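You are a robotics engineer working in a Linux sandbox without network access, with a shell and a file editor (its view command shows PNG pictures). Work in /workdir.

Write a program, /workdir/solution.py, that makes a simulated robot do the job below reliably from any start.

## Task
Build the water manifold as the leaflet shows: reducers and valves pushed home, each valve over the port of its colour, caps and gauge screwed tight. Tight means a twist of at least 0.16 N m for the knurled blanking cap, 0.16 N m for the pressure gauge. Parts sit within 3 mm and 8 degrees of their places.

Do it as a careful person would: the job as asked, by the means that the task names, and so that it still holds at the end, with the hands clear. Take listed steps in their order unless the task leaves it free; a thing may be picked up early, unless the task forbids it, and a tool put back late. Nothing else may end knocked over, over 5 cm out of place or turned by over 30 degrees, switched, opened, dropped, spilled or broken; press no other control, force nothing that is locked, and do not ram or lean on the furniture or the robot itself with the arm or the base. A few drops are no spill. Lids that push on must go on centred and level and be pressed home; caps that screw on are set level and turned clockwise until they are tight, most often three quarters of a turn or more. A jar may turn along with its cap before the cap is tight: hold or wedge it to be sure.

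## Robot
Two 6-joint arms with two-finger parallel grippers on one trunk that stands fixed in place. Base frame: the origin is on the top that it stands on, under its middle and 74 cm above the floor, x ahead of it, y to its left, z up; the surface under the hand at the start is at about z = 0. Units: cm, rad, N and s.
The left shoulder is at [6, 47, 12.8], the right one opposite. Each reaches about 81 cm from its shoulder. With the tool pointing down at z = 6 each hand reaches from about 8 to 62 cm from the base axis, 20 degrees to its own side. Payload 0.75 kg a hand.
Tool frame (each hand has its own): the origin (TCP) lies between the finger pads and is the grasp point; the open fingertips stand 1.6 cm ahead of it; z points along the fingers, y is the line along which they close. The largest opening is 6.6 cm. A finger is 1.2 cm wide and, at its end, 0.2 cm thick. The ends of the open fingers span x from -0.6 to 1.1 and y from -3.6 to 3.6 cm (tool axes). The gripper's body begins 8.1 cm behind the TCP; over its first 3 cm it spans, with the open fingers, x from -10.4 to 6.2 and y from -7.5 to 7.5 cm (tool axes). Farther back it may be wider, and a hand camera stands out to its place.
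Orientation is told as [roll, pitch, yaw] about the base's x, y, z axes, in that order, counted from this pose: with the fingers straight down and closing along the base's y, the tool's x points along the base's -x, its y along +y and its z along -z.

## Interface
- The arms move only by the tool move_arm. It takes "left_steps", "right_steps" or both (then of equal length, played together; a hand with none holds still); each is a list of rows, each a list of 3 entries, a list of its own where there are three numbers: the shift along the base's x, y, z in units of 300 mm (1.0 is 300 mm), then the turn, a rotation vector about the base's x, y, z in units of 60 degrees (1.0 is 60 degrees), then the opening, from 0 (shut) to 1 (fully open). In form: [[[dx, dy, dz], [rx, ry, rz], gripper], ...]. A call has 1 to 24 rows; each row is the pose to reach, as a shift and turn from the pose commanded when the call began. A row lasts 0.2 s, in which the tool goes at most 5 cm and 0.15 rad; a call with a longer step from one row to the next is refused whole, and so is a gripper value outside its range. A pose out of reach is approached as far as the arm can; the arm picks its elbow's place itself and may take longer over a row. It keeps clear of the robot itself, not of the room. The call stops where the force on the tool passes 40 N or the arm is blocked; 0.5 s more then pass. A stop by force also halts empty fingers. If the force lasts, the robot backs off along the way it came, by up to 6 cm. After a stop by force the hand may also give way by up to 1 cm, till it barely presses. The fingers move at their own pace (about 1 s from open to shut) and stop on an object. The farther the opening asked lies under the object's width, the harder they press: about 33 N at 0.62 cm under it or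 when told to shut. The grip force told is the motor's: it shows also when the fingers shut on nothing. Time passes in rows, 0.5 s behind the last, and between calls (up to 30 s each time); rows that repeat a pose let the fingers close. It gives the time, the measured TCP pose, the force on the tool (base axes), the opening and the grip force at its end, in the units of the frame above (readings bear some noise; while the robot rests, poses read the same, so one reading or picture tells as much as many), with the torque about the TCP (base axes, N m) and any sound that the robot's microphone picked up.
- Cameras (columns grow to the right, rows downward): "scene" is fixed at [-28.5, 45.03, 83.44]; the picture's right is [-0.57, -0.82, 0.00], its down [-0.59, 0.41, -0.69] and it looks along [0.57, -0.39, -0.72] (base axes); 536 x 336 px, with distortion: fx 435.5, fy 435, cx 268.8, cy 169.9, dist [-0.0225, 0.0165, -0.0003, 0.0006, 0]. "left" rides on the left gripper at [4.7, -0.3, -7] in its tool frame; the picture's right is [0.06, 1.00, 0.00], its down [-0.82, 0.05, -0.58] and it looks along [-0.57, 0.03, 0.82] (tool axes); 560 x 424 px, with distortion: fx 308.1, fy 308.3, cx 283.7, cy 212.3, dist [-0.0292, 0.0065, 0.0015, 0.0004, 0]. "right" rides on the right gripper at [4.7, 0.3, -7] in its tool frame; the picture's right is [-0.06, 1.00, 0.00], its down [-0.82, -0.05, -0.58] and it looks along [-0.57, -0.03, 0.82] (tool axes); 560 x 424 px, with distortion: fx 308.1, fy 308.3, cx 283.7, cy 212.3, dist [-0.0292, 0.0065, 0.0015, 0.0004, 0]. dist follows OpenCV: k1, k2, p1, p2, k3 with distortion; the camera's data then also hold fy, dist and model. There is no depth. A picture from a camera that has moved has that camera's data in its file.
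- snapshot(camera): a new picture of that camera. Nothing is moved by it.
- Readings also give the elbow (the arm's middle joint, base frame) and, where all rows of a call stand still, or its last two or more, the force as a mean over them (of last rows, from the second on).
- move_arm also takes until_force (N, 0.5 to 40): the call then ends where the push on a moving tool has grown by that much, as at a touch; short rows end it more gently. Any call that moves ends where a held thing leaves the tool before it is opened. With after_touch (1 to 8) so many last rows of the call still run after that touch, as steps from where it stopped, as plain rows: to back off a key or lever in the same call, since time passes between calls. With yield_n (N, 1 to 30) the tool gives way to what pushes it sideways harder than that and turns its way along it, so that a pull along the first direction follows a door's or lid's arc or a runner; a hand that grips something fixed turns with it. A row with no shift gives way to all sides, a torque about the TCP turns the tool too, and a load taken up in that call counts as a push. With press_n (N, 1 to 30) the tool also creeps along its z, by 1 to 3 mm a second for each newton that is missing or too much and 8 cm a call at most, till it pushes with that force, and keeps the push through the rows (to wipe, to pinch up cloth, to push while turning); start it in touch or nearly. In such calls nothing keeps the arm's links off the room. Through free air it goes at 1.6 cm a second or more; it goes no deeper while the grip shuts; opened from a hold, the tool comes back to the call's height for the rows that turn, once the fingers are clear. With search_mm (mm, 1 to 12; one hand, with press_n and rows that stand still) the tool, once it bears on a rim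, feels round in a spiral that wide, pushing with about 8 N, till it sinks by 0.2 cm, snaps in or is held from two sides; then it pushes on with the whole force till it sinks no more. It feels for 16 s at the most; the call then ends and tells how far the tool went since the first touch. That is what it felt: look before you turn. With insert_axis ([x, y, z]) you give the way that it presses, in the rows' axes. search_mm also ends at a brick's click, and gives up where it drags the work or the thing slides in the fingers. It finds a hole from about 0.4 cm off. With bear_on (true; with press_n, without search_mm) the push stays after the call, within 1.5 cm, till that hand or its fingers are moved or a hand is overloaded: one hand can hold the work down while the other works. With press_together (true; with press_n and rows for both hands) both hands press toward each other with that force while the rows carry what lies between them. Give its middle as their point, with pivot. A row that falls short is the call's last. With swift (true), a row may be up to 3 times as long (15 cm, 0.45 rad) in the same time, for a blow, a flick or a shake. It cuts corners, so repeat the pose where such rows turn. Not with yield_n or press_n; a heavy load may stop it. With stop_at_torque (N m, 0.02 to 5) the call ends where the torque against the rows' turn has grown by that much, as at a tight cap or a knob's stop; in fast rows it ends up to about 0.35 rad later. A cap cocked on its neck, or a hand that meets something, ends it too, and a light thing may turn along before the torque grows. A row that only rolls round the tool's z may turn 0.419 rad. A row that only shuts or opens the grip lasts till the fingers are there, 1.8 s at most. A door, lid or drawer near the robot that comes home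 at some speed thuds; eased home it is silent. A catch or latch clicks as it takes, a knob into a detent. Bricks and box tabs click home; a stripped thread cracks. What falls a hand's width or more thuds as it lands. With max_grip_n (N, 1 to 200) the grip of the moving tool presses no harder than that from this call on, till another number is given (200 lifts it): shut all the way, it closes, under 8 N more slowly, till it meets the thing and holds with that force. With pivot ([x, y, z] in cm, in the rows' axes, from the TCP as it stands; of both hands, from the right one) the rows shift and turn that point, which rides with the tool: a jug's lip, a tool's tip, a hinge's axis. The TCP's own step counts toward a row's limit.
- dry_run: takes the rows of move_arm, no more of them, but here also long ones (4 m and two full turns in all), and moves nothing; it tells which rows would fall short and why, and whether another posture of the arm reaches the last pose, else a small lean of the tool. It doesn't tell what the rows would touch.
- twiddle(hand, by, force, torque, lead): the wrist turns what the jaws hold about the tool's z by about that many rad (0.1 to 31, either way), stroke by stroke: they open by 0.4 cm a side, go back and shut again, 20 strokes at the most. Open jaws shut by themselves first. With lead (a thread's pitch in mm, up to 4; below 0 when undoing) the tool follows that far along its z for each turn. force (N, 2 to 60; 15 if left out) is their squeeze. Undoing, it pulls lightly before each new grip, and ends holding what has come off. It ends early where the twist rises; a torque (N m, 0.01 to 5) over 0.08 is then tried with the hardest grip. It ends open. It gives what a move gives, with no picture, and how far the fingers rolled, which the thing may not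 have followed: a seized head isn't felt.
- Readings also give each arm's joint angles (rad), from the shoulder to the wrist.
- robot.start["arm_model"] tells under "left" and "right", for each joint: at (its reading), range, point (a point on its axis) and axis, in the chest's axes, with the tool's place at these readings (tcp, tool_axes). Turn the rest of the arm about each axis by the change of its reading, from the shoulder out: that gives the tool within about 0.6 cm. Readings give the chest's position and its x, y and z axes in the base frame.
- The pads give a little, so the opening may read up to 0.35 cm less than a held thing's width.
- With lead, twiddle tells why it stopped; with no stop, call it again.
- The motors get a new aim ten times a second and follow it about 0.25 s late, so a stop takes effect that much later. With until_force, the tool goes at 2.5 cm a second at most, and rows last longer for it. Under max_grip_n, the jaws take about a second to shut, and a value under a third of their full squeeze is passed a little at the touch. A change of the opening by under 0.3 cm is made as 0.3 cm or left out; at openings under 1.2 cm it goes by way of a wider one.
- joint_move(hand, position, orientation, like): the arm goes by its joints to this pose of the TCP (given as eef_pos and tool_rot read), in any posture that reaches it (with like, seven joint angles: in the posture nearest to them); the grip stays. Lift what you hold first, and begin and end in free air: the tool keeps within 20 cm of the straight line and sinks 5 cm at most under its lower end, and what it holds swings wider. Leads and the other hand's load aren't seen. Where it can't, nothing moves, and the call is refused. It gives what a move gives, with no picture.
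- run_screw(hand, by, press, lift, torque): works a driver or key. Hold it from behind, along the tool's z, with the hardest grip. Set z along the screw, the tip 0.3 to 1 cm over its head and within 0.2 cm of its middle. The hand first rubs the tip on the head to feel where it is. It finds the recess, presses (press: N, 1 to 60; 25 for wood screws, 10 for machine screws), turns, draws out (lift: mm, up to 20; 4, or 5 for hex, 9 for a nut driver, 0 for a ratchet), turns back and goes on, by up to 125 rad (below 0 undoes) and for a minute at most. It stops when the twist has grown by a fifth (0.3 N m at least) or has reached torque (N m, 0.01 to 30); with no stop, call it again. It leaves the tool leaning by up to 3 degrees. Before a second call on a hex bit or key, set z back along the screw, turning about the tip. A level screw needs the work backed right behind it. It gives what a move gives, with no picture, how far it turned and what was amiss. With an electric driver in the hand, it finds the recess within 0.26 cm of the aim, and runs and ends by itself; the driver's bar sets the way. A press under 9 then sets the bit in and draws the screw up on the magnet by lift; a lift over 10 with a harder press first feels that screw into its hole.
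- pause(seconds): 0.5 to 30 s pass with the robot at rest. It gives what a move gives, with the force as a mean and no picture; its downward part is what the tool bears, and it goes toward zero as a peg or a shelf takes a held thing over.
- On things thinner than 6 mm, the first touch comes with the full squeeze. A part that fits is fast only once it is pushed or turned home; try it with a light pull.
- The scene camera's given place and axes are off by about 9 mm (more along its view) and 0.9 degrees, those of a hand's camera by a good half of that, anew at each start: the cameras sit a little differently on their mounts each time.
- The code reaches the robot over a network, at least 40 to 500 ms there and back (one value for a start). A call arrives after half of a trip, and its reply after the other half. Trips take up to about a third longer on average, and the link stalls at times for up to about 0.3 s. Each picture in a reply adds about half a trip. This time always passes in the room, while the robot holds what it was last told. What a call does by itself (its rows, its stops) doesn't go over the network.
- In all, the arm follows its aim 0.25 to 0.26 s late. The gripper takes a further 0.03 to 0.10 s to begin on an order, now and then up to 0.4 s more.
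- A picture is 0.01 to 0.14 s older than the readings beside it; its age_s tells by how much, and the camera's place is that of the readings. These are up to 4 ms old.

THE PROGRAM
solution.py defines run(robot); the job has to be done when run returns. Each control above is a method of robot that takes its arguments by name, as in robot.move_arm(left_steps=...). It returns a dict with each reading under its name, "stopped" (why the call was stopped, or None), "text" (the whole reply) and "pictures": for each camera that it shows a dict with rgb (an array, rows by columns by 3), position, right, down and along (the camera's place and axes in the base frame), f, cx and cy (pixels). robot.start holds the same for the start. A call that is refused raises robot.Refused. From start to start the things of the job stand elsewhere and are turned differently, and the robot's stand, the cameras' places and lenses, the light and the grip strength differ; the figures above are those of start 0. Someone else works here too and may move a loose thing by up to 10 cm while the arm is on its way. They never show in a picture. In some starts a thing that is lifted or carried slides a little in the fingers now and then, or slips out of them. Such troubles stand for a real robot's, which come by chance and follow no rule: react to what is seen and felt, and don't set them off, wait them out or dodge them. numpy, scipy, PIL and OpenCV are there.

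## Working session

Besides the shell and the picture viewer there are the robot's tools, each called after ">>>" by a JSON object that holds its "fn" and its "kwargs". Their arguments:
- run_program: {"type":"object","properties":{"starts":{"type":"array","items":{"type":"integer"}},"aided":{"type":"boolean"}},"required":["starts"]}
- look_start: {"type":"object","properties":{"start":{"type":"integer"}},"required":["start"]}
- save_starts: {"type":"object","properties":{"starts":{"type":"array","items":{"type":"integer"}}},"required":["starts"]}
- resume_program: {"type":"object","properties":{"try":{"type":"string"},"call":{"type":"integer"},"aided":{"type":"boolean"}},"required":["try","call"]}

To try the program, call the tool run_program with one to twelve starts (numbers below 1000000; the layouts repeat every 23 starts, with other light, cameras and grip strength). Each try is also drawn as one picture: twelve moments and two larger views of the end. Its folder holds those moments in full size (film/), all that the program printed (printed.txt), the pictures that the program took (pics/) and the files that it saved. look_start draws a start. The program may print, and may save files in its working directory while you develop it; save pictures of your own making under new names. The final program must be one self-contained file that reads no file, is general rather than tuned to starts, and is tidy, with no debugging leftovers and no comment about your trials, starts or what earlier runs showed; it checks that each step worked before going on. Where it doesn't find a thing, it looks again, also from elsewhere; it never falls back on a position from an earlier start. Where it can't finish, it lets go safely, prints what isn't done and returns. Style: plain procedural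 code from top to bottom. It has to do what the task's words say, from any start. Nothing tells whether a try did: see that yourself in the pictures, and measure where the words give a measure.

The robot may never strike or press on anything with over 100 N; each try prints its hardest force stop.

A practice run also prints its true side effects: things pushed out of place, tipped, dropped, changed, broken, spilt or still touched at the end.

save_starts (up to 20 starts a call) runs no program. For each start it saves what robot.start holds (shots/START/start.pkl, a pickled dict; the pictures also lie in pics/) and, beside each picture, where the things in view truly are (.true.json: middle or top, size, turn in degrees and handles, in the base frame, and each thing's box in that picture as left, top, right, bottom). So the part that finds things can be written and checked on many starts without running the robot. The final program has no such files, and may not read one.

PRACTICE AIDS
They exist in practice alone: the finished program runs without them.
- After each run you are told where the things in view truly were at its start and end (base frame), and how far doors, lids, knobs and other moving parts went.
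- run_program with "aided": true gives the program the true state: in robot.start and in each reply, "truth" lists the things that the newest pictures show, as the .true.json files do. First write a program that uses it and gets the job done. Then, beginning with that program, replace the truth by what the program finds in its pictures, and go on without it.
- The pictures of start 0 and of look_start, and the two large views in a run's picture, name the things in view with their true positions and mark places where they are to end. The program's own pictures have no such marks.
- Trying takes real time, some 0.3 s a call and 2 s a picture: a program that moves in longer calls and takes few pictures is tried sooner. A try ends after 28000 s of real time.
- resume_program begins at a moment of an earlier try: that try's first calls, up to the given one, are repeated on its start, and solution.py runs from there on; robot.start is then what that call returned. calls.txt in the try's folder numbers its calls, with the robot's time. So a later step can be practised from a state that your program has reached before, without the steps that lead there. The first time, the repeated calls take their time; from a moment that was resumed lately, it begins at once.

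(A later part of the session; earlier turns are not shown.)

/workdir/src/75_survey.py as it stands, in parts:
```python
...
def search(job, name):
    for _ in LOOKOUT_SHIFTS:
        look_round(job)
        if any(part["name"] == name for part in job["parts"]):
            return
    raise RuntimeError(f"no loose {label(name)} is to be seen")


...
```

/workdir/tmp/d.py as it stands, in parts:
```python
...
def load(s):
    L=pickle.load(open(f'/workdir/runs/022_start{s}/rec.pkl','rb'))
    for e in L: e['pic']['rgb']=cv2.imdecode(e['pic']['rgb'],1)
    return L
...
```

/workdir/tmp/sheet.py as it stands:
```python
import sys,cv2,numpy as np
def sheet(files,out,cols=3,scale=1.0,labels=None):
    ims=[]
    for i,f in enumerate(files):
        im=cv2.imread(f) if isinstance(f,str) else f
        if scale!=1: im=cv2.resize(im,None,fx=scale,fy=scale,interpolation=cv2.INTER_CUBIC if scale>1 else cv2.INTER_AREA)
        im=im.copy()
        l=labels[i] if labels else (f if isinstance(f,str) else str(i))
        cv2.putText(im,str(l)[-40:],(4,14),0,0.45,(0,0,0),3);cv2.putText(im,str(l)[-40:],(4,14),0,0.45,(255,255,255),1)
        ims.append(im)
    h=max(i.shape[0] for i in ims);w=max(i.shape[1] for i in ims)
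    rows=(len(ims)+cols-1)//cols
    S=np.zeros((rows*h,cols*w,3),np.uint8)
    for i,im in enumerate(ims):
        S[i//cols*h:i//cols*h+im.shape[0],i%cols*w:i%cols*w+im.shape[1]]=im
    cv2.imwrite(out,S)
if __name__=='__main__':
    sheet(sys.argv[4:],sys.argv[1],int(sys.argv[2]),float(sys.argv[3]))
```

>>> {"fn": "resume_program", "kwargs": {"try": "049_start112", "call": 1058, "aided": true}}

```text
start 112: the program ran to its end; ended at 1987 s after 3 calls; force stops 0; side effects: manifold valve4 is still touched; picture: runs/050_start112/film.png
truly, at the start (base frame, cm): copper reducer middle [35.1, 8.2, 1.1], turned -105.0 degrees; blue valve middle [44.0, -8.9, 1.2], turned 94.0 degrees; knurled blanking cap middle [38.1, 26.1, 0.8], turned -92.0 degrees; copper reducer middle [23.5, 36.5, 1.1], turned -122.0 degrees; green valve middle [19.1, -9.8, 1.2], turned -131.0 degrees; knurled blanking cap middle [10.4, 4.9, 0.8], turned -30.0 degrees; copper reducer middle [11.2, 31.0, 1.1], turned -58.0 degrees; yellow valve middle [19.2, -28.7, 1.2], turned -81.0 degrees; copper reducer middle [49.9, 32.2, 1.1], turned -180.0 degrees; red valve middle [48.6, -33.0, 1.2], turned 118.0 degrees; knurled blanking cap middle [31.8, -38.0, 0.8], turned -159.0 degrees; pressure gauge middle [38.3, -17.4, 1.6], turned -34.0 degrees; sink trap carton middle [68.0, -46.0, 5.0], turned -97.0 degrees
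truly, at the end (base frame, cm): copper reducer middle [28.0, -8.0, 8.7], turned -82.0 degrees; blue valve middle [27.3, 13.0, 13.2], turned -91.0 degrees; copper reducer middle [28.0, 13.0, 8.7], turned 32.0 degrees; knurled blanking cap middle [28.2, -7.8, 15.7], turned 17.0 degrees; copper reducer middle [28.0, -1.0, 8.7], turned -82.0 degrees; yellow valve middle [27.4, -1.0, 13.3], turned -92.0 degrees; red valve middle [27.8, -8.5, 13.3], turned -26.0 degrees; pressure gauge middle [28.0, -15.0, 6.6], turned 173.0 degrees; leaflet middle [65.7, 5.5, 13.3], turned -89.0 degrees
clock: 1986.3
left_eef_pos: [22.81, 38.4, 28.22]
left_tool_rot: [0.023, -0.063, -0.007]
left_contact_force: [0.7, -0.1, 0.2]
left_moment: [0.0, -0.02, 0.05]
left_grip_width: 6.61
left_grip_force: 0.0
left_joint angles: [0.525, -0.571, 0.0, 1.909, -0.051, 1.759, 0.508]
left_elbow: [-3.7, 52.61, 41.3]
right_eef_pos: [24.32, -7.82, 15.81]
right_tool_rot: [0.038, -0.07, -2.557]
right_contact_force: [-25.1, -23.0, 6.7]
right_moment: [-0.2, -0.01, -1.33]
right_grip_width: 4.9
right_grip_force: 4.7
right_joint angles: [1.131, 0.319, 0.0, 1.374, 0.003, 1.527, -2.597]
right_elbow: [12.4, -33.3, 39.39]
right joints allow a turn about the tool's z of: [5.76, -0.175]
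chest position: [0.02, 0.01, 12.82]
chest axes: [[1.0, 0.0, 0.0001], [0.0, 1.0, 0.0001], [-0.0001, -0.0001, 1.0]]
[('copper reducer', [28.0, -8.0, 8.7], -82.0, 1), ('blue valve', [27.3, 13.0, 13.2], -91.0, 0), ('knurled blanking cap', [28.0, 6.0, 15.6], 112.0, 0), ('copper reducer', [28.0, 13.0, 8.7], 32.0, 0), ('green valve', [27.3, 6.0, 13.2], -90.0, 0), ('knurled blanking cap', [28.2, -7.8, 15.7], 17.0, 4), ('copper reducer', [28.0, -1.0, 8.7], -82.0, 0), ('yellow valve', [27.4, -1.0, 13.3], -92.0, 2), ('copper reducer', [28.0, 6.0, 8.7], 34.0, 0), ('red valve', [27.8, -8.5, 13.3], -26.0, 4), ('knurled blanking cap', [28.1, -1.0, 15.6], 86.0, 2), ('pressure gauge', [28.0, -15.0, 6.6], 173.0, 0), ('leaflet', [65.7, 5.5, 13.3], -89.0, 0)]
```

```bash
cd /workdir; ls runs/050_start112/pics | tail -8; cd runs/050_start112/pics; python /workdir/tmp/sheet.py /workdir/tmp/a.png 2 1.2 $(ls *.png | sort -n | tail -3) $(ls ../film/*.png | tail -1); python - <<'EOF'
import sys; sys.path.insert(0,'/workdir/tmp')
EOF
ls /workdir/runs/049_start112/pics/*.pose2 2>/dev/null | head -2
```

```text
1123_right.json
1123_right.png
1124_left.json
1124_left.png
1125_scene.json
1125_scene.png
```

View /workdir/tmp/a.png

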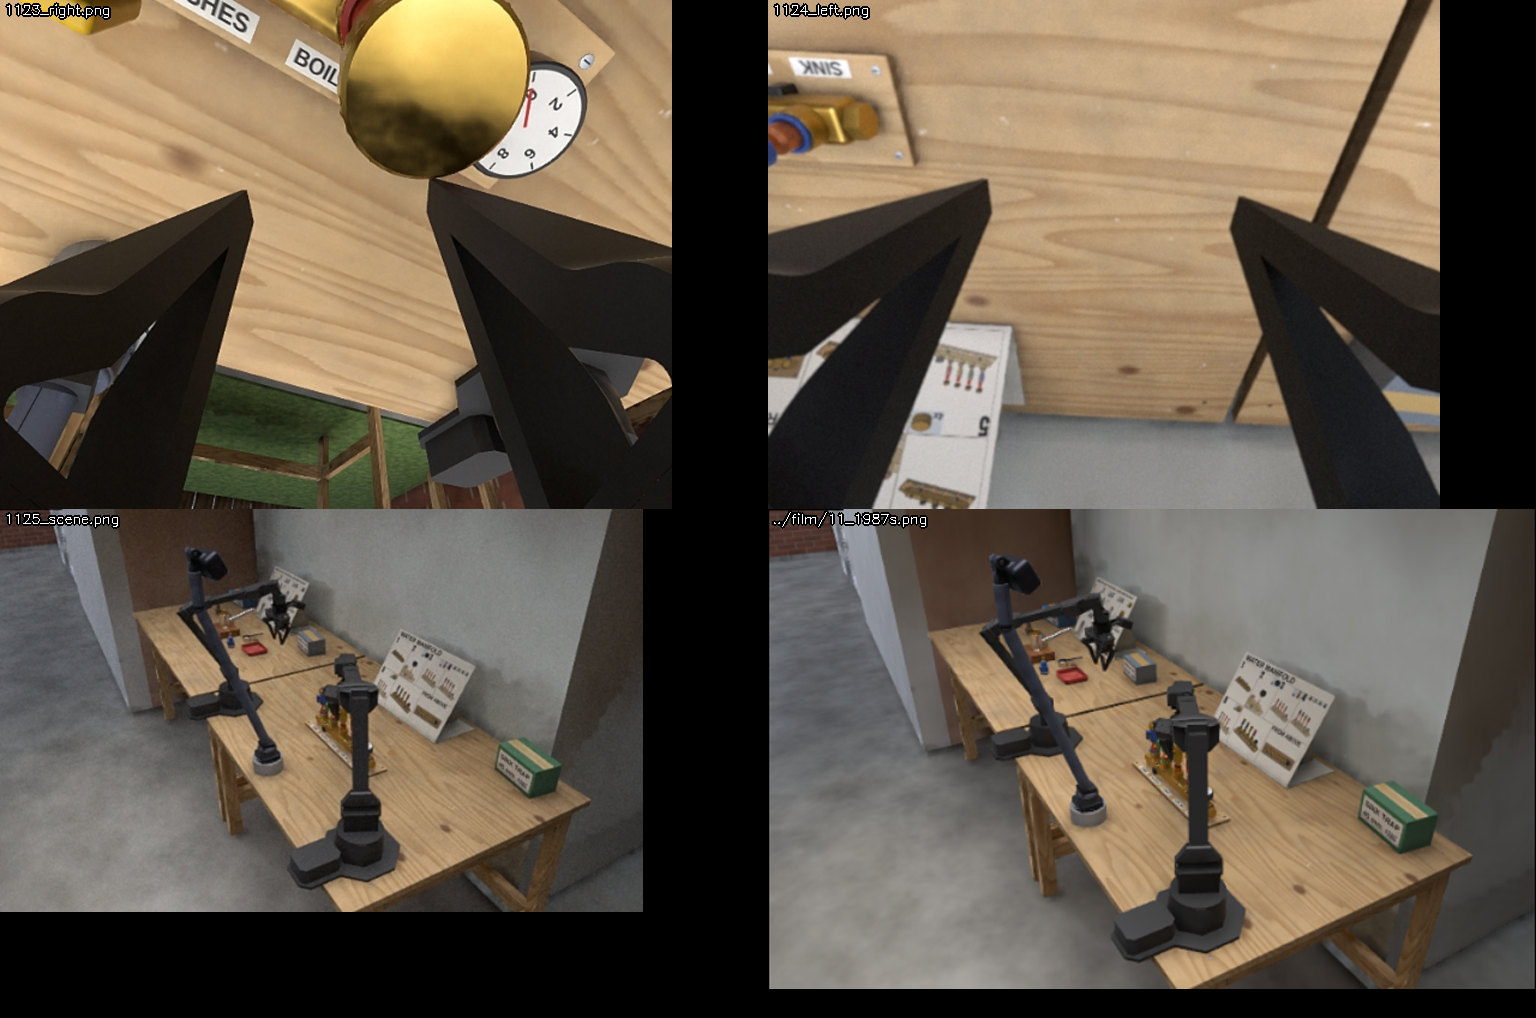

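```bash
cd /workdir && cat > tmp/cl.py <<'EOF'
import sys,json,glob,re
d=sys.argv[1]; a,b=int(sys.argv[2]),int(sys.argv[3])
fs=sorted(glob.glob(d+'/pics/*_*t.json'),key=lambda f:int(re.search(r'pics/(\d+)_',f).group(1)))
for f in fs:
    n=int(re.search(r'pics/(\d+)_',f).group(1))
    if a<=n<=b: j=json.load(open(f)); print(f.split('/')[-1][:-9 if 'left' in f else -10]+f.split('_')[-1][0],[round(x) for x in j['position']],end='; ')
print()
EOF
python tmp/cl.py runs/049_start114 40 420; python tmp/cl.py runs/049_start116 700 2000
```

```text
040_r [24, -8, 36]; 042_r [22, -26, 36]; 051_l [20, -6, 22]; 054_l [39, 14, 20]; 056_l [19, 3, 28]; 060_l [11, 19, 18]; 064_l [22, 5, 25]; 066_l [18, -8, 29]; 073_r [33, -8, 25]; 075_r [28, 4, 27]; 078_r [15, -14, 26]; 082_r [19, -1, 31]; 084_r [19, -21, 32]; 087_r [3, -13, 21]; 093_r [18, -10, 19]; 097_r [18, -10, 12]; 102_r [18, -10, 17]; 105_r [39, -33, 19]; 113_r [8, -29, 19]; 116_r [8, -31, 13]; 123_r [8, -30, 18]; 125_r [36, -23, 18]; 136_l [34, 14, 19]; 139_l [34, 13, 13]; 147_l [34, 13, 18]; 150_l [17, -4, 20]; 162_r [9, -10, 19]; 166_l [25, 48, 38]; 168_l [34, 35, 37]; 170_l [21, 14, 37]; 172_l [15, 25, 33]; 175_l [22, 25, 42]; 177_l [22, 13, 40]; 179_l [19, 32, 41]; 184_r [25, -48, 38]; 187_r [35, -34, 37]; 189_r [20, -13, 37]; 191_r [15, -24, 32]; 193_r [22, -24, 42]; 195_r [21, -12, 40]; 197_r [19, -30, 40]; 203_r [13, -10, 19]; 207_l [32, 50, 36]; 210_l [41, 37, 35]; 212_l [28, 15, 36]; 214_l [22, 27, 31]; 216_l [30, 27, 40]; 218_l [28, 15, 38]; 220_l [26, 33, 39]; 226_r [32, -50, 36]; 228_r [42, -36, 35]; 230_r [27, -15, 35]; 232_r [22, -26, 30]; 234_r [29, -26, 40]; 236_r [28, -14, 38]; 238_r [26, -32, 38]; 244_l [27, 44, 34]; 246_l [38, 31, 33]; 248_l [24, 9, 34]; 250_l [18, 21, 29]; 252_l [26, 21, 39]; 254_l [24, 9,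 36]; 257_l [22, 27, 37]; 262_r [28, -44, 34]; 264_r [38, -30, 33]; 266_r [23, -9, 33]; 268_r [18, -20, 28]; 270_r [25, -20, 38]; 273_r [24, -8, 36]; 275_r [21, -26, 36]; 280_r [7, -6, 19]; 285_l [57, 34, 17]; 289_l [25, 48, 38]; 291_l [34, 35, 37]; 293_l [21, 13, 37]; 295_l [15, 25, 33]; 297_l [23, 25, 42]; 299_l [21, 13, 40]; 301_l [19, 31, 41]; 307_r [25, -48, 38]; 309_r [35, -34, 37]; 311_r [20, -13, 37]; 313_r [15, -24, 32]; 315_r [22, -24, 42]; 317_r [21, -12, 40]; 319_r [19, -30, 40]; 325_r [9, -2, 19]; 328_r [10, -1, 13]; 333_r [9, -1, 19]; 336_r [17, -22, 24]; 
701_l [21, 10, 34]; 704_l [23, 8, 32]; 712_l [22, 16, 31]; 725_l [22, 13, 28]; 729_r [44, -28, 18]; 733_r [44, -28, 12]; 742_r [45, -28, 17]; 745_r [31, -3, 32]; 748_l [21, 10, 34]; 750_l [22, 8, 32]; 759_l [23, 9, 31]; 772_l [23, 9, 30]; 790_l [23, 8, 30]; 792_l [23, 3, 30]; 803_l [23, 8, 30]; 815_l [22, 6, 29]; 820_r [17, -29, 18]; 823_r [17, -29, 12]; 829_r [17, -30, 17]; 832_r [30, -3, 33]; 835_l [21, 10, 35]; 837_l [22, 7, 33]; 845_l [23, 2, 31]; 859_l [23, 2, 31]; 877_l [23, 1, 31]; 895_l [22, -1, 29]; 899_r [39, -40, 18]; 902_r [40, -40, 12]; 912_r [40, -39, 17]; 915_r [11, 3, 19]; 925_l [11, 4, 18]; 928_l [11, 4, 12]; 933_l [12, 4, 18]; 935_l [33, 3, 33]; 939_r [28, -14, 35]; 941_r [30, -11, 33]; 951_r [22, -11, 31]; 963_r [22, -8, 29]; 967_l [28, 28, 19]; 970_l [28, 28, 12]; 975_l [28, 28, 17]; 977_l [23, 16, 31]; 1052_l [28, 14, 32]; 1072_l [28, 14, 32]; 1075_l [30, 48, 19]; 1078_l [30, 48, 12]; 1086_l [31, 48, 17]; 1088_l [23, 9, 30]; 1167_l [29, 7, 32]; 1181_l [29, 7, 32]; 1185_r [19, -33, 19]; 1188_r [19, -34, 12]; 1195_r [19, -33, 17]; 1197_r [22, -4, 30]; 1286_r [27, -2, 33]; 1303_r [27, -2, 33]; 1321_r [27, -2, 33]; 1325_l [37, 5, 18]; 1329_l [37, 5, 13]; 1334_l [38, 5, 17]; 1336_l [9, -1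, 20]; 1345_r [10, -3, 19]; 1348_r [10, -3, 12]; 1357_r [10, -3, 17]; 1359_r [22, -11, 30]; 1432_r [28, -9, 32]; 1444_r [28, -9, 32]; 
```

```bash
cd /workdir/runs/049_start114/pics && python /workdir/tmp/sheet.py /workdir/tmp/a.png 3 0.85 139_left.png 150_left.png 162_right.png 170_left.png 203_right.png 214_left.png 280_right.png 285_left.png 325_right.png; cat /workdir/src/75_survey.py
```

```text
# ---------------------------------------------------------------- looking over the bench

# The left hand's lookouts as x, y, z (cm), yaw and lean (degrees); the right hand's are their mirror images.
LOOKOUTS = ((30, 44, 26, -8, 20), (40, 28, 25, -60, 10), (27, 9, 25, -10, 14), (20, 16, 21, -71, 0),
            (25, 18, 30, -116, 16), (22, 9, 28, 160, 20), (19, 26, 28, -175, 15))
LOOKOUT_SHIFTS = ((0, 0, 0), (-3, 4, 4), (4, 6, 2))


def lookouts(hand, shift):
    side = SIDE[hand]
    poses = [(np.add((x, y, z), shift) * [1.0, side, 1],
              turn_z(np.radians(side * yaw)) @ turn_y(np.radians(lean)) @ TOOL_DOWN) for x, y, z, yaw, lean in LOOKOUTS]
    return [within_reach(hand, pose, pose[0]) for pose in poses]


def manifold_lookouts(job, hand, count=6):
    """Poses from which a hand's camera sees the manifold, in postures as unlike as can be."""
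    draws, world, options = np.random.default_rng(0), surroundings(job), []
    for _ in range(600):
        target = on_manifold(job["manifold"], [-1, draws.uniform(-12, 12), 4])
        rot = turn([*draws.uniform(-0.5, 0.5, 2), 0]) @ turn_z(draws.uniform(-np.pi, np.pi)) @ TOOL_DOWN
        pos = target - rot @ (draws.uniform(20, 28) * unit([-0.35, 0, 0.94]) + job[hand]["seat"][:3])
        q = joints_for(hand, pos, rot)
        if q is not None and q[4] > 0.5 and clearance(world, arm_balls(hand, q, FULL_OPENING)) > 4:
            options.append(q)
    chosen = options[:1]
    while 0 < len(chosen) < count:
        chosen.append(max(options, key=lambda q: min(np.linalg.norm((q - c) * [2, 2, 2, 2, 2, 0.6]) for c in chosen)))
    return [forward(hand, q) for q in sorted(chosen, key=lambda q: q[5])]


def tour(job, hand, poses, camera):
    """Views from those of the poses that an empty hand can take safely."""
    views = []
    set_opening(job, hand, FULL_OPENING)
    for pose in poses:
        q = joints_for(hand, *pose)
        if q is not None and clearance(surroundings(job), present_balls(job, hand, q)) > 1.5:
            travel(job, hand, pose)
            views.append(camera(job, hand))
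    park(job, hand)
    return views


def take_stock(job, views):
    job["scenery"], job["parts"] = find_scenery(job, views), []
    for part in find_parts(job, views):
        known = sum(other["name"] == part["name"] for other in job["parts"] + job["mounted"])
        if known < (len(COLOURS) if part["name"] in ALIKE else 1) or part["score"] > 0.62:
            job["parts"].append(part)


def first_survey(job):
    """Find the manifold, calibrate the arms on it, and find everything else."""
    views = []
    for hand in SIDE:
        park(job, hand)
    for shift in LOOKOUT_SHIFTS:
        views += [view for hand in SIDE for view in tour(job, hand, lookouts(hand, shift), take_picture)]
        if calibrate(job, views) > 0.6:
            break
    else:
        raise RuntimeError("the manifold isn't found")
    take_stock(job, views)
    close = [view for hand in SIDE for view in tour(job, hand, manifold_lookouts(job, hand), take_picture)]
    calibrate(job, views + close)
    take_stock(job, views)


def look_round(job):
    """Look over the whole bench again, from other places than the last time."""
    job["rounds"] += 1
    shift = LOOKOUT_SHIFTS[job["rounds"] % len(LOOKOUT_SHIFTS)]
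    for hand in SIDE:
        park(job, hand)
    take_stock(job, [view for hand in SIDE for view in tour(job, hand, lookouts(hand, shift), look)])


def search(job, name):
    for _ in LOOKOUT_SHIFTS:
        look_round(job)
        if any(part["name"] == name for part in job["parts"]):
            return
    raise RuntimeError(f"no loose {label(name)} is to be seen")


def update_parts(job, view, centre, reach=14):
    """Bring the list of loose parts up to date with what a close view shows round a place."""
    def plain(part):
        pixels = project(view, spine(part)[:, :3])
        return np.mean(in_picture(view, pixels, 8) & (sample(view["fingers"], pixels) == 0)) > 0.9

    def gone(part):
        paint = cv2.dilate(view["masks"][PAINT[part["name"]]].astype(np.uint8), np.ones((9, 9)))
        bare = view["masks"]["wood"] & (paint == 0) & (view["fingers"] == 0)
        return sample(bare.astype(np.uint8), project(view, spine(part)[:, :3])).mean() > 0.6

    def replaced(old):
        return any(gap_between(spine(old), spine(new)) < -0.7 or old["name"] == new["name"] not in ALIKE for new in found)

    area = (centre[0] - reach, centre[0] + reach, centre[1] - reach, centre[1] + reach)
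    found = [part for part in find_parts(job, [view], area) if part["score"] > 0.65 and plain(part)]
    job["parts"] = found + [part for part in job["parts"] if not gone(part) and not replaced(part)]
```

View /workdir/tmp/a.png

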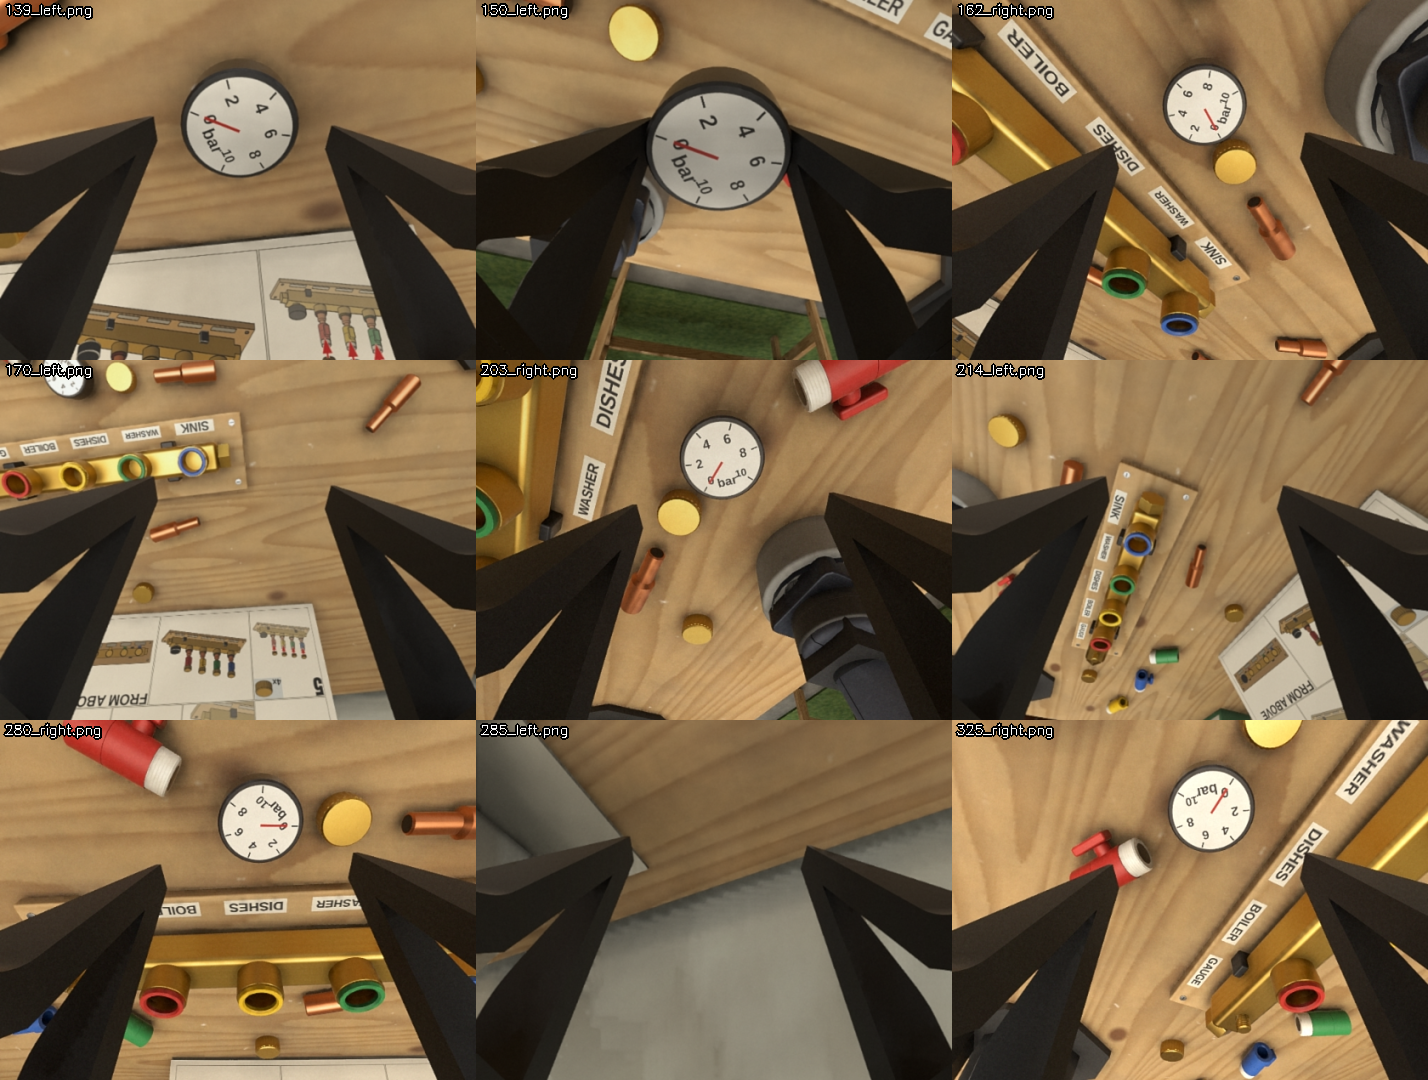

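```bash
cd /workdir && cat src/20_camera.py src/50_find.py
```

```text
# ---------------------------------------------------------------- cameras

WOOD = np.array([170.0, 134.0, 90.0])


def colour_masks(rgb):
    """Which pixels have which of the job's colours."""
    warm, rich = np.log(rgb[..., 0] / rgb[..., 1]), np.log(rgb[..., 1] / rgb[..., 2])
    lit = rgb.max(-1) > 45
    red = lit & (warm > 0.6) & (rich < 0.1 + 0.4 * warm)
    coppery = warm > np.maximum(0.3 + 0.27 * rich, 0.42)
    glint = (rgb[..., 1] > 190) & (rich > 0.25 + 1.3 * warm) | (rgb[..., 1] > 150) & (warm < 0.13) & (rich > 0.23)
    copper = cv2.morphologyEx((lit & coppery & ~red & (rich > 0.35)).astype(np.uint8), cv2.MORPH_OPEN, np.ones((2, 2)))
    gleam = cv2.morphologyEx(copper, cv2.MORPH_CLOSE, cv2.getStructuringElement(cv2.MORPH_ELLIPSE, (21, 21))) > 0
    gleam &= (rgb[..., 0] > min(190, 0.9 * rgb[..., 0].max())) & ~red
    return dict(blue=lit & (warm < -0.08) & (rich < -0.2), green=lit & (warm < -0.25) & (rich > 0.2), red=red,
                copper=(copper > 0) | gleam, gold=lit & ~coppery & (warm > -0.05) & ((rich > 0.6) | glint),
                white=(rgb[..., 2] > 85) & (abs(warm - 0.04) < 0.12) & (abs(rich - 0.08) < 0.15),
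                wood=(rgb[..., 0] > 70) & ~coppery & (warm > 0.13) & (abs(rich - 0.42) < 0.16),
                dark=(rgb.max(-1) < 75) & (abs(warm - 0.08) < 0.25) & (rich < 0.45) | (rgb.max(-1) < 32))


def take_picture(job, hand):
    """A picture from a hand's camera, colour-balanced on the bench's wood, with the camera's place as told."""
    picture = job["robot"].snapshot(camera=hand)["pictures"][hand]
    rgb = cv2.GaussianBlur(picture["rgb"].astype(np.float32), (0, 0), 0.6) + 1
    r, g, b = rgb[::4, ::4].reshape(-1, 3).T
    wood = (r > 1.1 * g) & (r < 1.5 * g) & (g > 1.25 * b) & (g < 1.75 * b) & (g > 60)
    if wood.sum() > 1500:
        job[hand]["gain"] = WOOD / np.median([r[wood], g[wood], b[wood]], axis=1)
    rgb *= job[hand]["gain"].astype(np.float32)
    u, _, v = np.linalg.svd(np.c_[picture["right"], picture["down"], picture["along"]])
    pos, rot = read_pose(job["reply"], hand)
    return dict(hand=hand, rgb=rgb, masks=colour_masks(rgb), told=(np.array(picture["position"]), u @ v),
                seat=np.r_[rot.T @ (picture["position"] - pos), turn_vector(rot.T @ u @ v)],
                width=job["reply"][hand + "_grip_width"], dist=np.array(picture["dist"], float),
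                lens=np.array([[picture["f"], 0, picture["cx"]], [0, picture["fy"], picture["cy"]], [0, 0, 1]]))


def seat_camera(view, seat):
    """Reckon the joint readings from the camera's told place, which is finer than the encoders' steps."""
    rot = view["told"][1] @ turn(seat[3:]).T
    view.update(seat=seat, seat_axes=turn(seat[3:]), reading=inverse(view["hand"], view["told"][0] - rot @ seat[:3], rot))


def place_camera(view, offset, mount):
    """Set the tool's and the camera's true places from the joint offsets and the error of the camera's mount."""
    pos, rot = view["tool"] = forward(view["hand"], view["reading"] + offset)
    view["eye"] = pos + rot @ (view["seat"][:3] + mount[:3])
    view["axes"] = rot @ turn(mount[3:]) @ view["seat_axes"]
    return view


def finger_edges(width, side, length):
    """In the tool's frame: the corners of a fingertip, and where its two long edges lie that far behind it."""
    y = width / 2 + 0.05
    return np.array([[-0.24 - 0.17 * length, y, 1.6 - length], [-0.24, y, 1.6], [0.78, y, 1.6], [0.78, y + 0.2, 1.6],
                     [0.78 + 0.18 * length, y + 0.2 + 0.5 * length, 1.6 - length]]) * [1, side, 1]


def mask_fingers(view, grow=9):
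    pos, rot = view["tool"]
    mask = np.zeros(view["rgb"].shape[:2], np.uint8)
    for side in (1, -1):
        corners = np.r_[finger_edges(view["width"], side, 4.5), finger_edges(view["width"], side, 7.0)[:1]]
        pixels = project(view, corners @ rot.T + pos)
        outer = pixels[4] + 3 * (pixels[4] - pixels[3])
        cv2.fillConvexPoly(mask, cv2.convexHull(np.r_[pixels, [outer, outer + [0, 900]]].astype(np.int32)), 1)
    view["fingers"] = cv2.dilate(mask, np.ones((grow, grow)))


def mask_balls(view, balls):
    """Leave what these balls cover out of account, like the fingers."""
    depths = (balls[:, :3] - view["eye"]) @ view["axes"][:, 2]
    for pixel, depth, radius in zip(project(view, balls[:, :3]), depths, balls[:, 3]):
        if depth > radius:
            cv2.circle(view["fingers"], np.rint(pixel).astype(int), int(view["lens"][0, 0] * radius / depth + 4), 1, -1)


def look(job, hand):
    view = take_picture(job, hand)
    seat_camera(view, job[hand]["seat"])
    mask_fingers(place_camera(view, job[hand]["offset"], job[hand]["mount"]))
    return view


def project(view, points):
    """Pixels of points in the base frame; those behind the camera land far outside the picture."""
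    local = (points - view["eye"]) @ view["axes"]
    a, b = (np.clip(local[..., k] / np.maximum(local[..., 2], 1e-3), -3, 3) for k in (0, 1))
    k1, k2, p1, p2 = view["dist"][:4]
    r = a * a + b * b
    gain = 1 + k1 * r + k2 * r * r
    bent = np.stack([a * gain + 2 * p1 * a * b + p2 * (r + 2 * a * a),
                     b * gain + 2 * p2 * a * b + p1 * (r + 2 * b * b)], -1)
    return bent * np.diag(view["lens"])[:2] + view["lens"][:2, 2]


def on_level(view, pixels, height):
    """Where the rays through these pixels meet a level plane."""
    flat = cv2.undistortPoints(np.asarray(pixels, float).reshape(-1, 1, 2), view["lens"], view["dist"])[:, 0]
    rays = np.c_[flat, np.ones(len(flat))] @ view["axes"].T
    return view["eye"] + rays * ((height - view["eye"][2]) / np.minimum(rays[:, 2], -0.05))[:, None]


def in_picture(view, pixels, margin=3):
    return np.all((pixels > margin) & (pixels < np.array(view["rgb"].shape[1::-1]) - 1 - margin), axis=-1)


def sample(image, pixels):
    grid = np.asarray(pixels, np.float32).reshape(len(pixels), -1, 2)
    values = cv2.remap(image, grid[..., 0], grid[..., 1], cv2.INTER_LINEAR)
    return values.reshape(pixels.shape[:-1] + image.shape[2:])


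def blobs(mask, least=12):
    """The pixels (column, row) of each connected patch of a mask."""
    _, labels, stats, _ = cv2.connectedComponentsWithStats(mask.astype(np.uint8))
    found = []
    for k in np.flatnonzero(stats[1:, 4] >= least) + 1:
        left, top, width, height = stats[k, :4]
        found.append(np.argwhere(labels[top:top + height, left:left + width] == k)[:, ::-1] + [left, top])
    return found


def find_edges(view, pixels, inward, reach):
    """The strongest colour step near each pixel along its normal: how far off it lies, and how strong it is."""
    along = np.arange(-reach - 1, reach + 1.01, 0.5)
    profile = sample(view["rgb"], pixels[:, None] + along[:, None] * inward[:, None])
    step = np.linalg.norm(np.sqrt(profile[:, 2:]) - np.sqrt(profile[:, :-2]), axis=2)
    best = np.clip((step * np.exp(-0.5 * (along[1:-1] / reach) ** 2)).argmax(1), 1, len(along) - 4)
    before, peak, after = (step[np.arange(len(best)), best + k] for k in (-1, 0, 1))
    fine = np.clip(0.5 * (before - after) / np.minimum(before - 2 * peak + after, -1e-6), -1, 1)
    return along[best + 1] + 0.5 * fine, peak


def fit_outline(views, outline, start, spread, reaches=(6, 4, 3, 2, 2), guess=None):
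    """Fit a model's parameters to the edges in the views.

    outline(values, view) gives points on the model's outline, their tangents, and which of them the view can see.
    Returns the values, the share of the outline that met an edge, and how many points did.
    """
    start = np.array(start, float)
    values = start if guess is None else guess
    for reach in reaches:
        seen, expected = [], 0
        for view in views:
            points, tangents, visible = outline(values, view)
            pixels = project(view, points)
            normals = unit((project(view, points + 0.01 * tangents) - pixels)[:, ::-1] * [1, -1])
            visible = visible & in_picture(view, pixels) & (sample(view["fingers"], pixels) == 0)
            off, strength = find_edges(view, pixels, normals, reach)
            use = visible & (strength > 0.25)
            expected += visible.sum()
            if use.any():
                seen.append((view, use, (pixels + off[:, None] * normals)[use], normals[use]))

        def misses(x):
            return np.concatenate([np.sum((project(view, outline(x, view)[0][use]) - edge) * normals, 1)
                                   for view, use, edge, normals in seen] + [np.zeros(0)])

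        def cost(x):
            miss = misses(x) / (reach / 4)
            return np.r_[np.sign(miss) * np.sqrt(np.log1p(miss**2)), (x - start) / spread]

        values = least_squares(cost, values, x_scale=np.broadcast_to(spread, start.shape), max_nfev=8).x
    met = int(np.sum(abs(misses(values)) < 1.0))
    return values, met / max(expected, 1), met


# ---------------------------------------------------------------- finding things

BENCH = (-8.0, 68.0, -60.0, 60.0)


def level_grid(area, cell, height):
    xs, ys = np.arange(area[0], area[1], cell), np.arange(area[2], area[3], cell)
    return np.stack(np.broadcast_arrays(xs[:, None], ys[None], float(height)), -1)


def crosses_box(points, eye, low, high):
    """Whether the line from each point to the eye passes through a box."""
    step = eye - points + 1e-9
    near, far = (low - points) / step, (high - points) / step
    return np.maximum(np.minimum(near, far).max(-1), 0) < np.minimum(np.maximum(near, far).min(-1), 1)


def top_view(job, views, grid):
    """For each colour, the share of the views that show it at each point of a level grid; NaN where none sees it."""
    names = ("blue", "green", "red", "copper", "gold", "white", "wood")
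    total, weight = np.zeros(grid.shape[:2] + (len(names),), np.float32), np.zeros(grid.shape[:2], np.float32)
    centre, axes = np.r_[job["manifold"][:2], 0], turn_z(job["manifold"][2])
    bulk = np.array([2.9, 19, 16.8] if job["mounted"] else [2.2, 19, 7.6])
    for view in views:
        pixels = project(view, grid)
        cells = in_picture(view, pixels)
        points, (columns, rows) = grid[cells], np.rint(pixels[cells]).astype(int).T
        hidden = crosses_box((points - centre) @ axes, (view["eye"] - centre) @ axes, -bulk * [1, 1, 0], bulk)
        sight = view["eye"] - points
        worth = (~hidden & (view["fingers"][rows, columns] == 0)) * sight[:, 2] ** 3 / np.sum(sight**2, 1) ** 2.5
        total[cells] += worth[:, None] * np.stack([view["masks"][name][rows, columns] for name in names], 1)
        weight[cells] += worth * np.where(view["masks"]["dark"][rows, columns], 0.3, 1)
    return {name: total[..., k] / np.where(weight > 0, weight, np.nan) for k, name in enumerate(names)}


def stencils(kind, heading, cell):
    """A resting part seen from above: the cells of its colour, of its white neck, and around it."""
    reach = int(5.0 / cell)
    x, y = np.mgrid[-reach:reach + 1, -reach:reach + 1] * cell
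    along, across = x * np.cos(heading) + y * np.sin(heading), abs(y * np.cos(heading) - x * np.sin(heading))
    if kind in ("cap", "gauge"):
        out = np.hypot(x, y) - (1.6 if kind == "cap" else 2.2)
    else:
        out = np.min([np.maximum(abs(along - (low + high) / 2) - (high - low) / 2, across - radius)
                      for low, high, radius in SHAPES[kind]], 0)
    neck = (kind == "valve") & (along > 1.6)
    return [(mask / max(mask.sum(), 1)).astype(np.float32)
            for mask in ((out < 0) & ~neck, (out < 0) & neck, (out > 0) & (out < 0.7))]


def best_matches(maps, name, cell, count):
    """The places and headings where a part's stencil fits the top view best, as (score, row, column, heading)."""
    kind = kind_of(name)
    own, white = np.nan_to_num(maps[PAINT[name]], nan=0.3), np.nan_to_num(maps["white"], nan=0.3)
    headings = np.radians(np.arange(0, 360, 7.5)) if kind in ("reducer", "valve") else [0.0]
    shapes = [stencils(kind, heading, cell) for heading in headings]
    found, reach = [], len(shapes[0][0]) // 2
    for pixels in blobs(np.nan_to_num(maps[PAINT[name]]) > 0.5, int(1.5 / cell**2)):
        (left, top), (right, bottom) = np.maximum(pixels.min(0) - reach, 0), pixels.max(0) + reach + 1
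        window = np.s_[top:bottom, left:right]
        scores = np.array([cv2.filter2D(own[window], -1, body - neck - around) if kind != "valve" else
                           cv2.filter2D(own[window], -1, 0.8 * body - 0.2 * neck - 0.6 * around)
                           + cv2.filter2D(white[window], -1, 0.45 * neck - 0.4 * around) - 0.2
                           for body, neck, around in shapes])
        for _ in range(count):
            k, i, j = np.unravel_index(scores.argmax(), scores.shape)
            found.append((scores[k, i, j], top + i, left + j, headings[k]))
            scores[:, max(i - reach // 3, 0):i + reach // 3 + 1, max(j - reach // 3, 0):j + reach // 3 + 1] = -1
    return sorted(found, reverse=True)


def spine(part, step=0.5):
    """Balls (x, y, z, radius) that together fill out a part."""
    pos, rot = part["pose"]
    kind = kind_of(part["name"])
    if kind in ("cap", "gauge"):
        low, high, radius = SHAPES[kind][0][0], SHAPES[kind][-1][1], TOP_WIDTH[kind] / 2
        half = (high - low) / 2
        balls = [[*point, 1.15 * half] for point in circle([0, 0, low + half], radius - half, 12)[0]]
    else:
        balls = [[0, 0, z, radius + 0.05] for low, high, radius in SHAPES[kind]
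                 for z in np.arange(low + 0.5 * radius, high - 0.5 * radius + step / 2, step)]
    if kind == "valve":
        balls += [[2.3, y, z, 0.45] for y in (-0.35, 0.35) for z in (-1, -0.35, 0.35, 1)]
    balls = np.array(balls)
    return np.c_[balls[:, :3] @ rot.T + pos, balls[:, 3]]


def gap_between(balls, others):
    return np.min(np.linalg.norm(balls[:, None, :3] - others[:, :3], axis=2) - balls[:, 3:] - others[:, 3])


def find_parts(job, views, area=BENCH, cell=0.2):
    """The loose parts that the views show in an area of the bench, the best matches first.

    A match that a close look has refuted before gives way to any other in its place.
    """
    grid = level_grid(area, cell, 1.25)
    low, high = top_view(job, views, grid), top_view(job, views, grid + 1.95 * UP)
    on_board = (grid - on_manifold(job["manifold"], [0, 0, 0])) @ turn_z(job["manifold"][2])
    low["white"][(abs(on_board[..., 0] + 3.8) < 1.1) & (abs(on_board[..., 1]) < 20)] = 0  # a label is no valve's neck
    matches = [(score + 0.15 * (name in COLOURS), name, grid[i, j], heading) for name in PAINT
               for score, i, j, heading in best_matches(high if name == "gauge" else low, name, cell,
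                                                        2 if name in ("reducer", "cap") else 1) if score > 0.45]

    def share(colour, points):
        values = sample(low[colour], (points[:, 1::-1] - grid[0, 0, 1::-1]) / cell)
        return np.mean(values[np.isfinite(values)]) if np.isfinite(values).any() else 0.0

    def rank(match):
        refuted = any(name == match[1] and np.linalg.norm(place - match[2]) < 2 for name, place in job["refuted"])
        return 0.3 * refuted - match[0]

    parts = []
    for score, name, place, heading in sorted(matches, key=rank):
        part = max((dict(name=name, score=score, pose=resting_pose(kind_of(name), place, heading, side))
                    for side in (1, -1)), key=lambda option: share(PAINT[name], spine(option)[-8:]))
        on_bench = share("wood", circle(place, 4.2, 36)[0]) > 0.4 and box_gap(job["scenery"], np.r_[place, 0][None]) > 0
        if on_bench and all(gap_between(spine(part), spine(other)) > -0.7 for other in parts):
            parts.append(part)
    return parts


def box(centre, half, axes=np.eye(3), rounding=0.0):
    return np.array(centre, float), np.array(half, float), axes, rounding


def box_gap(boxes, balls):
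    """The least distance from any of the balls to any of the boxes."""
    centres, halves, axes, roundings = (np.array(column) for column in zip(*boxes))
    out = abs((balls[None, :, :3] - centres[:, None]) @ axes) - halves[:, None]
    distance = np.linalg.norm(np.maximum(out, 0), axis=2) + np.minimum(out.max(2), 0)
    return np.min(distance - roundings[:, None] - balls[:, 3])


STAND = [box([0, 0, -10], [200, 200, 10.1]),
         box([0, 0, 0], [0, 0, 90], rounding=2.6), box([0, 0, 2], [0, 0, 3], rounding=4.6),
         *(box(shoulder(hand) * [1, 1, 0] - 2.5 * UP, [7, 7, 0], rounding=4.0) for hand in SIDE),
         *(box(shoulder(hand) * [1, 1, 0], [0, 0, 13], rounding=6.5) for hand in SIDE)]
UNSEEN_LEAFLET = box([60.2, 0, 9.6], [10, 36, 15], turn_y(np.radians(24)))


def find_scenery(job, views, cell=0.4):
    """Boxes round the bench, the robot's stand, the leaflet and the carton."""
    boxes = list(STAND)
    grid = level_grid((36, 72, -58, 58), cell, 0)
    maps = [top_view(job, [view], grid) for view in views]
    covered = ~np.any([m["wood"] > 0.5 for m in maps], 0) & np.any([np.isfinite(m["wood"]) for m in maps], 0)
    white, green = (np.any([m[colour] > 0.5 for m in maps], 0) & covered for colour in ("white", "green"))
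    offsets = level_grid((-10, 10.1, -24, 24.1), cell, 0)
    fronts = []
    for yaw in np.radians(np.arange(-24, 25, 2)):
        depth, across, _ = np.moveaxis(offsets @ turn_z(yaw), -1, 0)
        strip = np.sign(depth) * (abs(depth) < 2.5) * (abs(across) < 21)
        scores = cv2.filter2D(white.astype(np.float32), -1, strip / np.sum(strip > 0), borderType=cv2.BORDER_CONSTANT)
        fronts.append((scores.max(), yaw, scores.argmax()))
    score, yaw, index = max(fronts)
    face = turn_z(yaw) @ turn_y(np.radians(24))
    leaflet = box(grid.reshape(-1, 3)[index] + face @ [10, 0, 15], [10.4, 21.7, 15], face)
    boxes.append(leaflet if score > 0.3 else UNSEEN_LEAFLET)
    for pixels in blobs(cv2.dilate(green.astype(np.uint8), np.ones((3, 3))), 60):
        points = grid[pixels[:, 1], pixels[:, 0]]
        low, high = points.min(0), points.max(0) + [5, 0, 11]
        if np.ptp(points, axis=0).max() > 9:
            boxes.append(box((low + high) / 2, (high - low) / 2))
    return boxes
```

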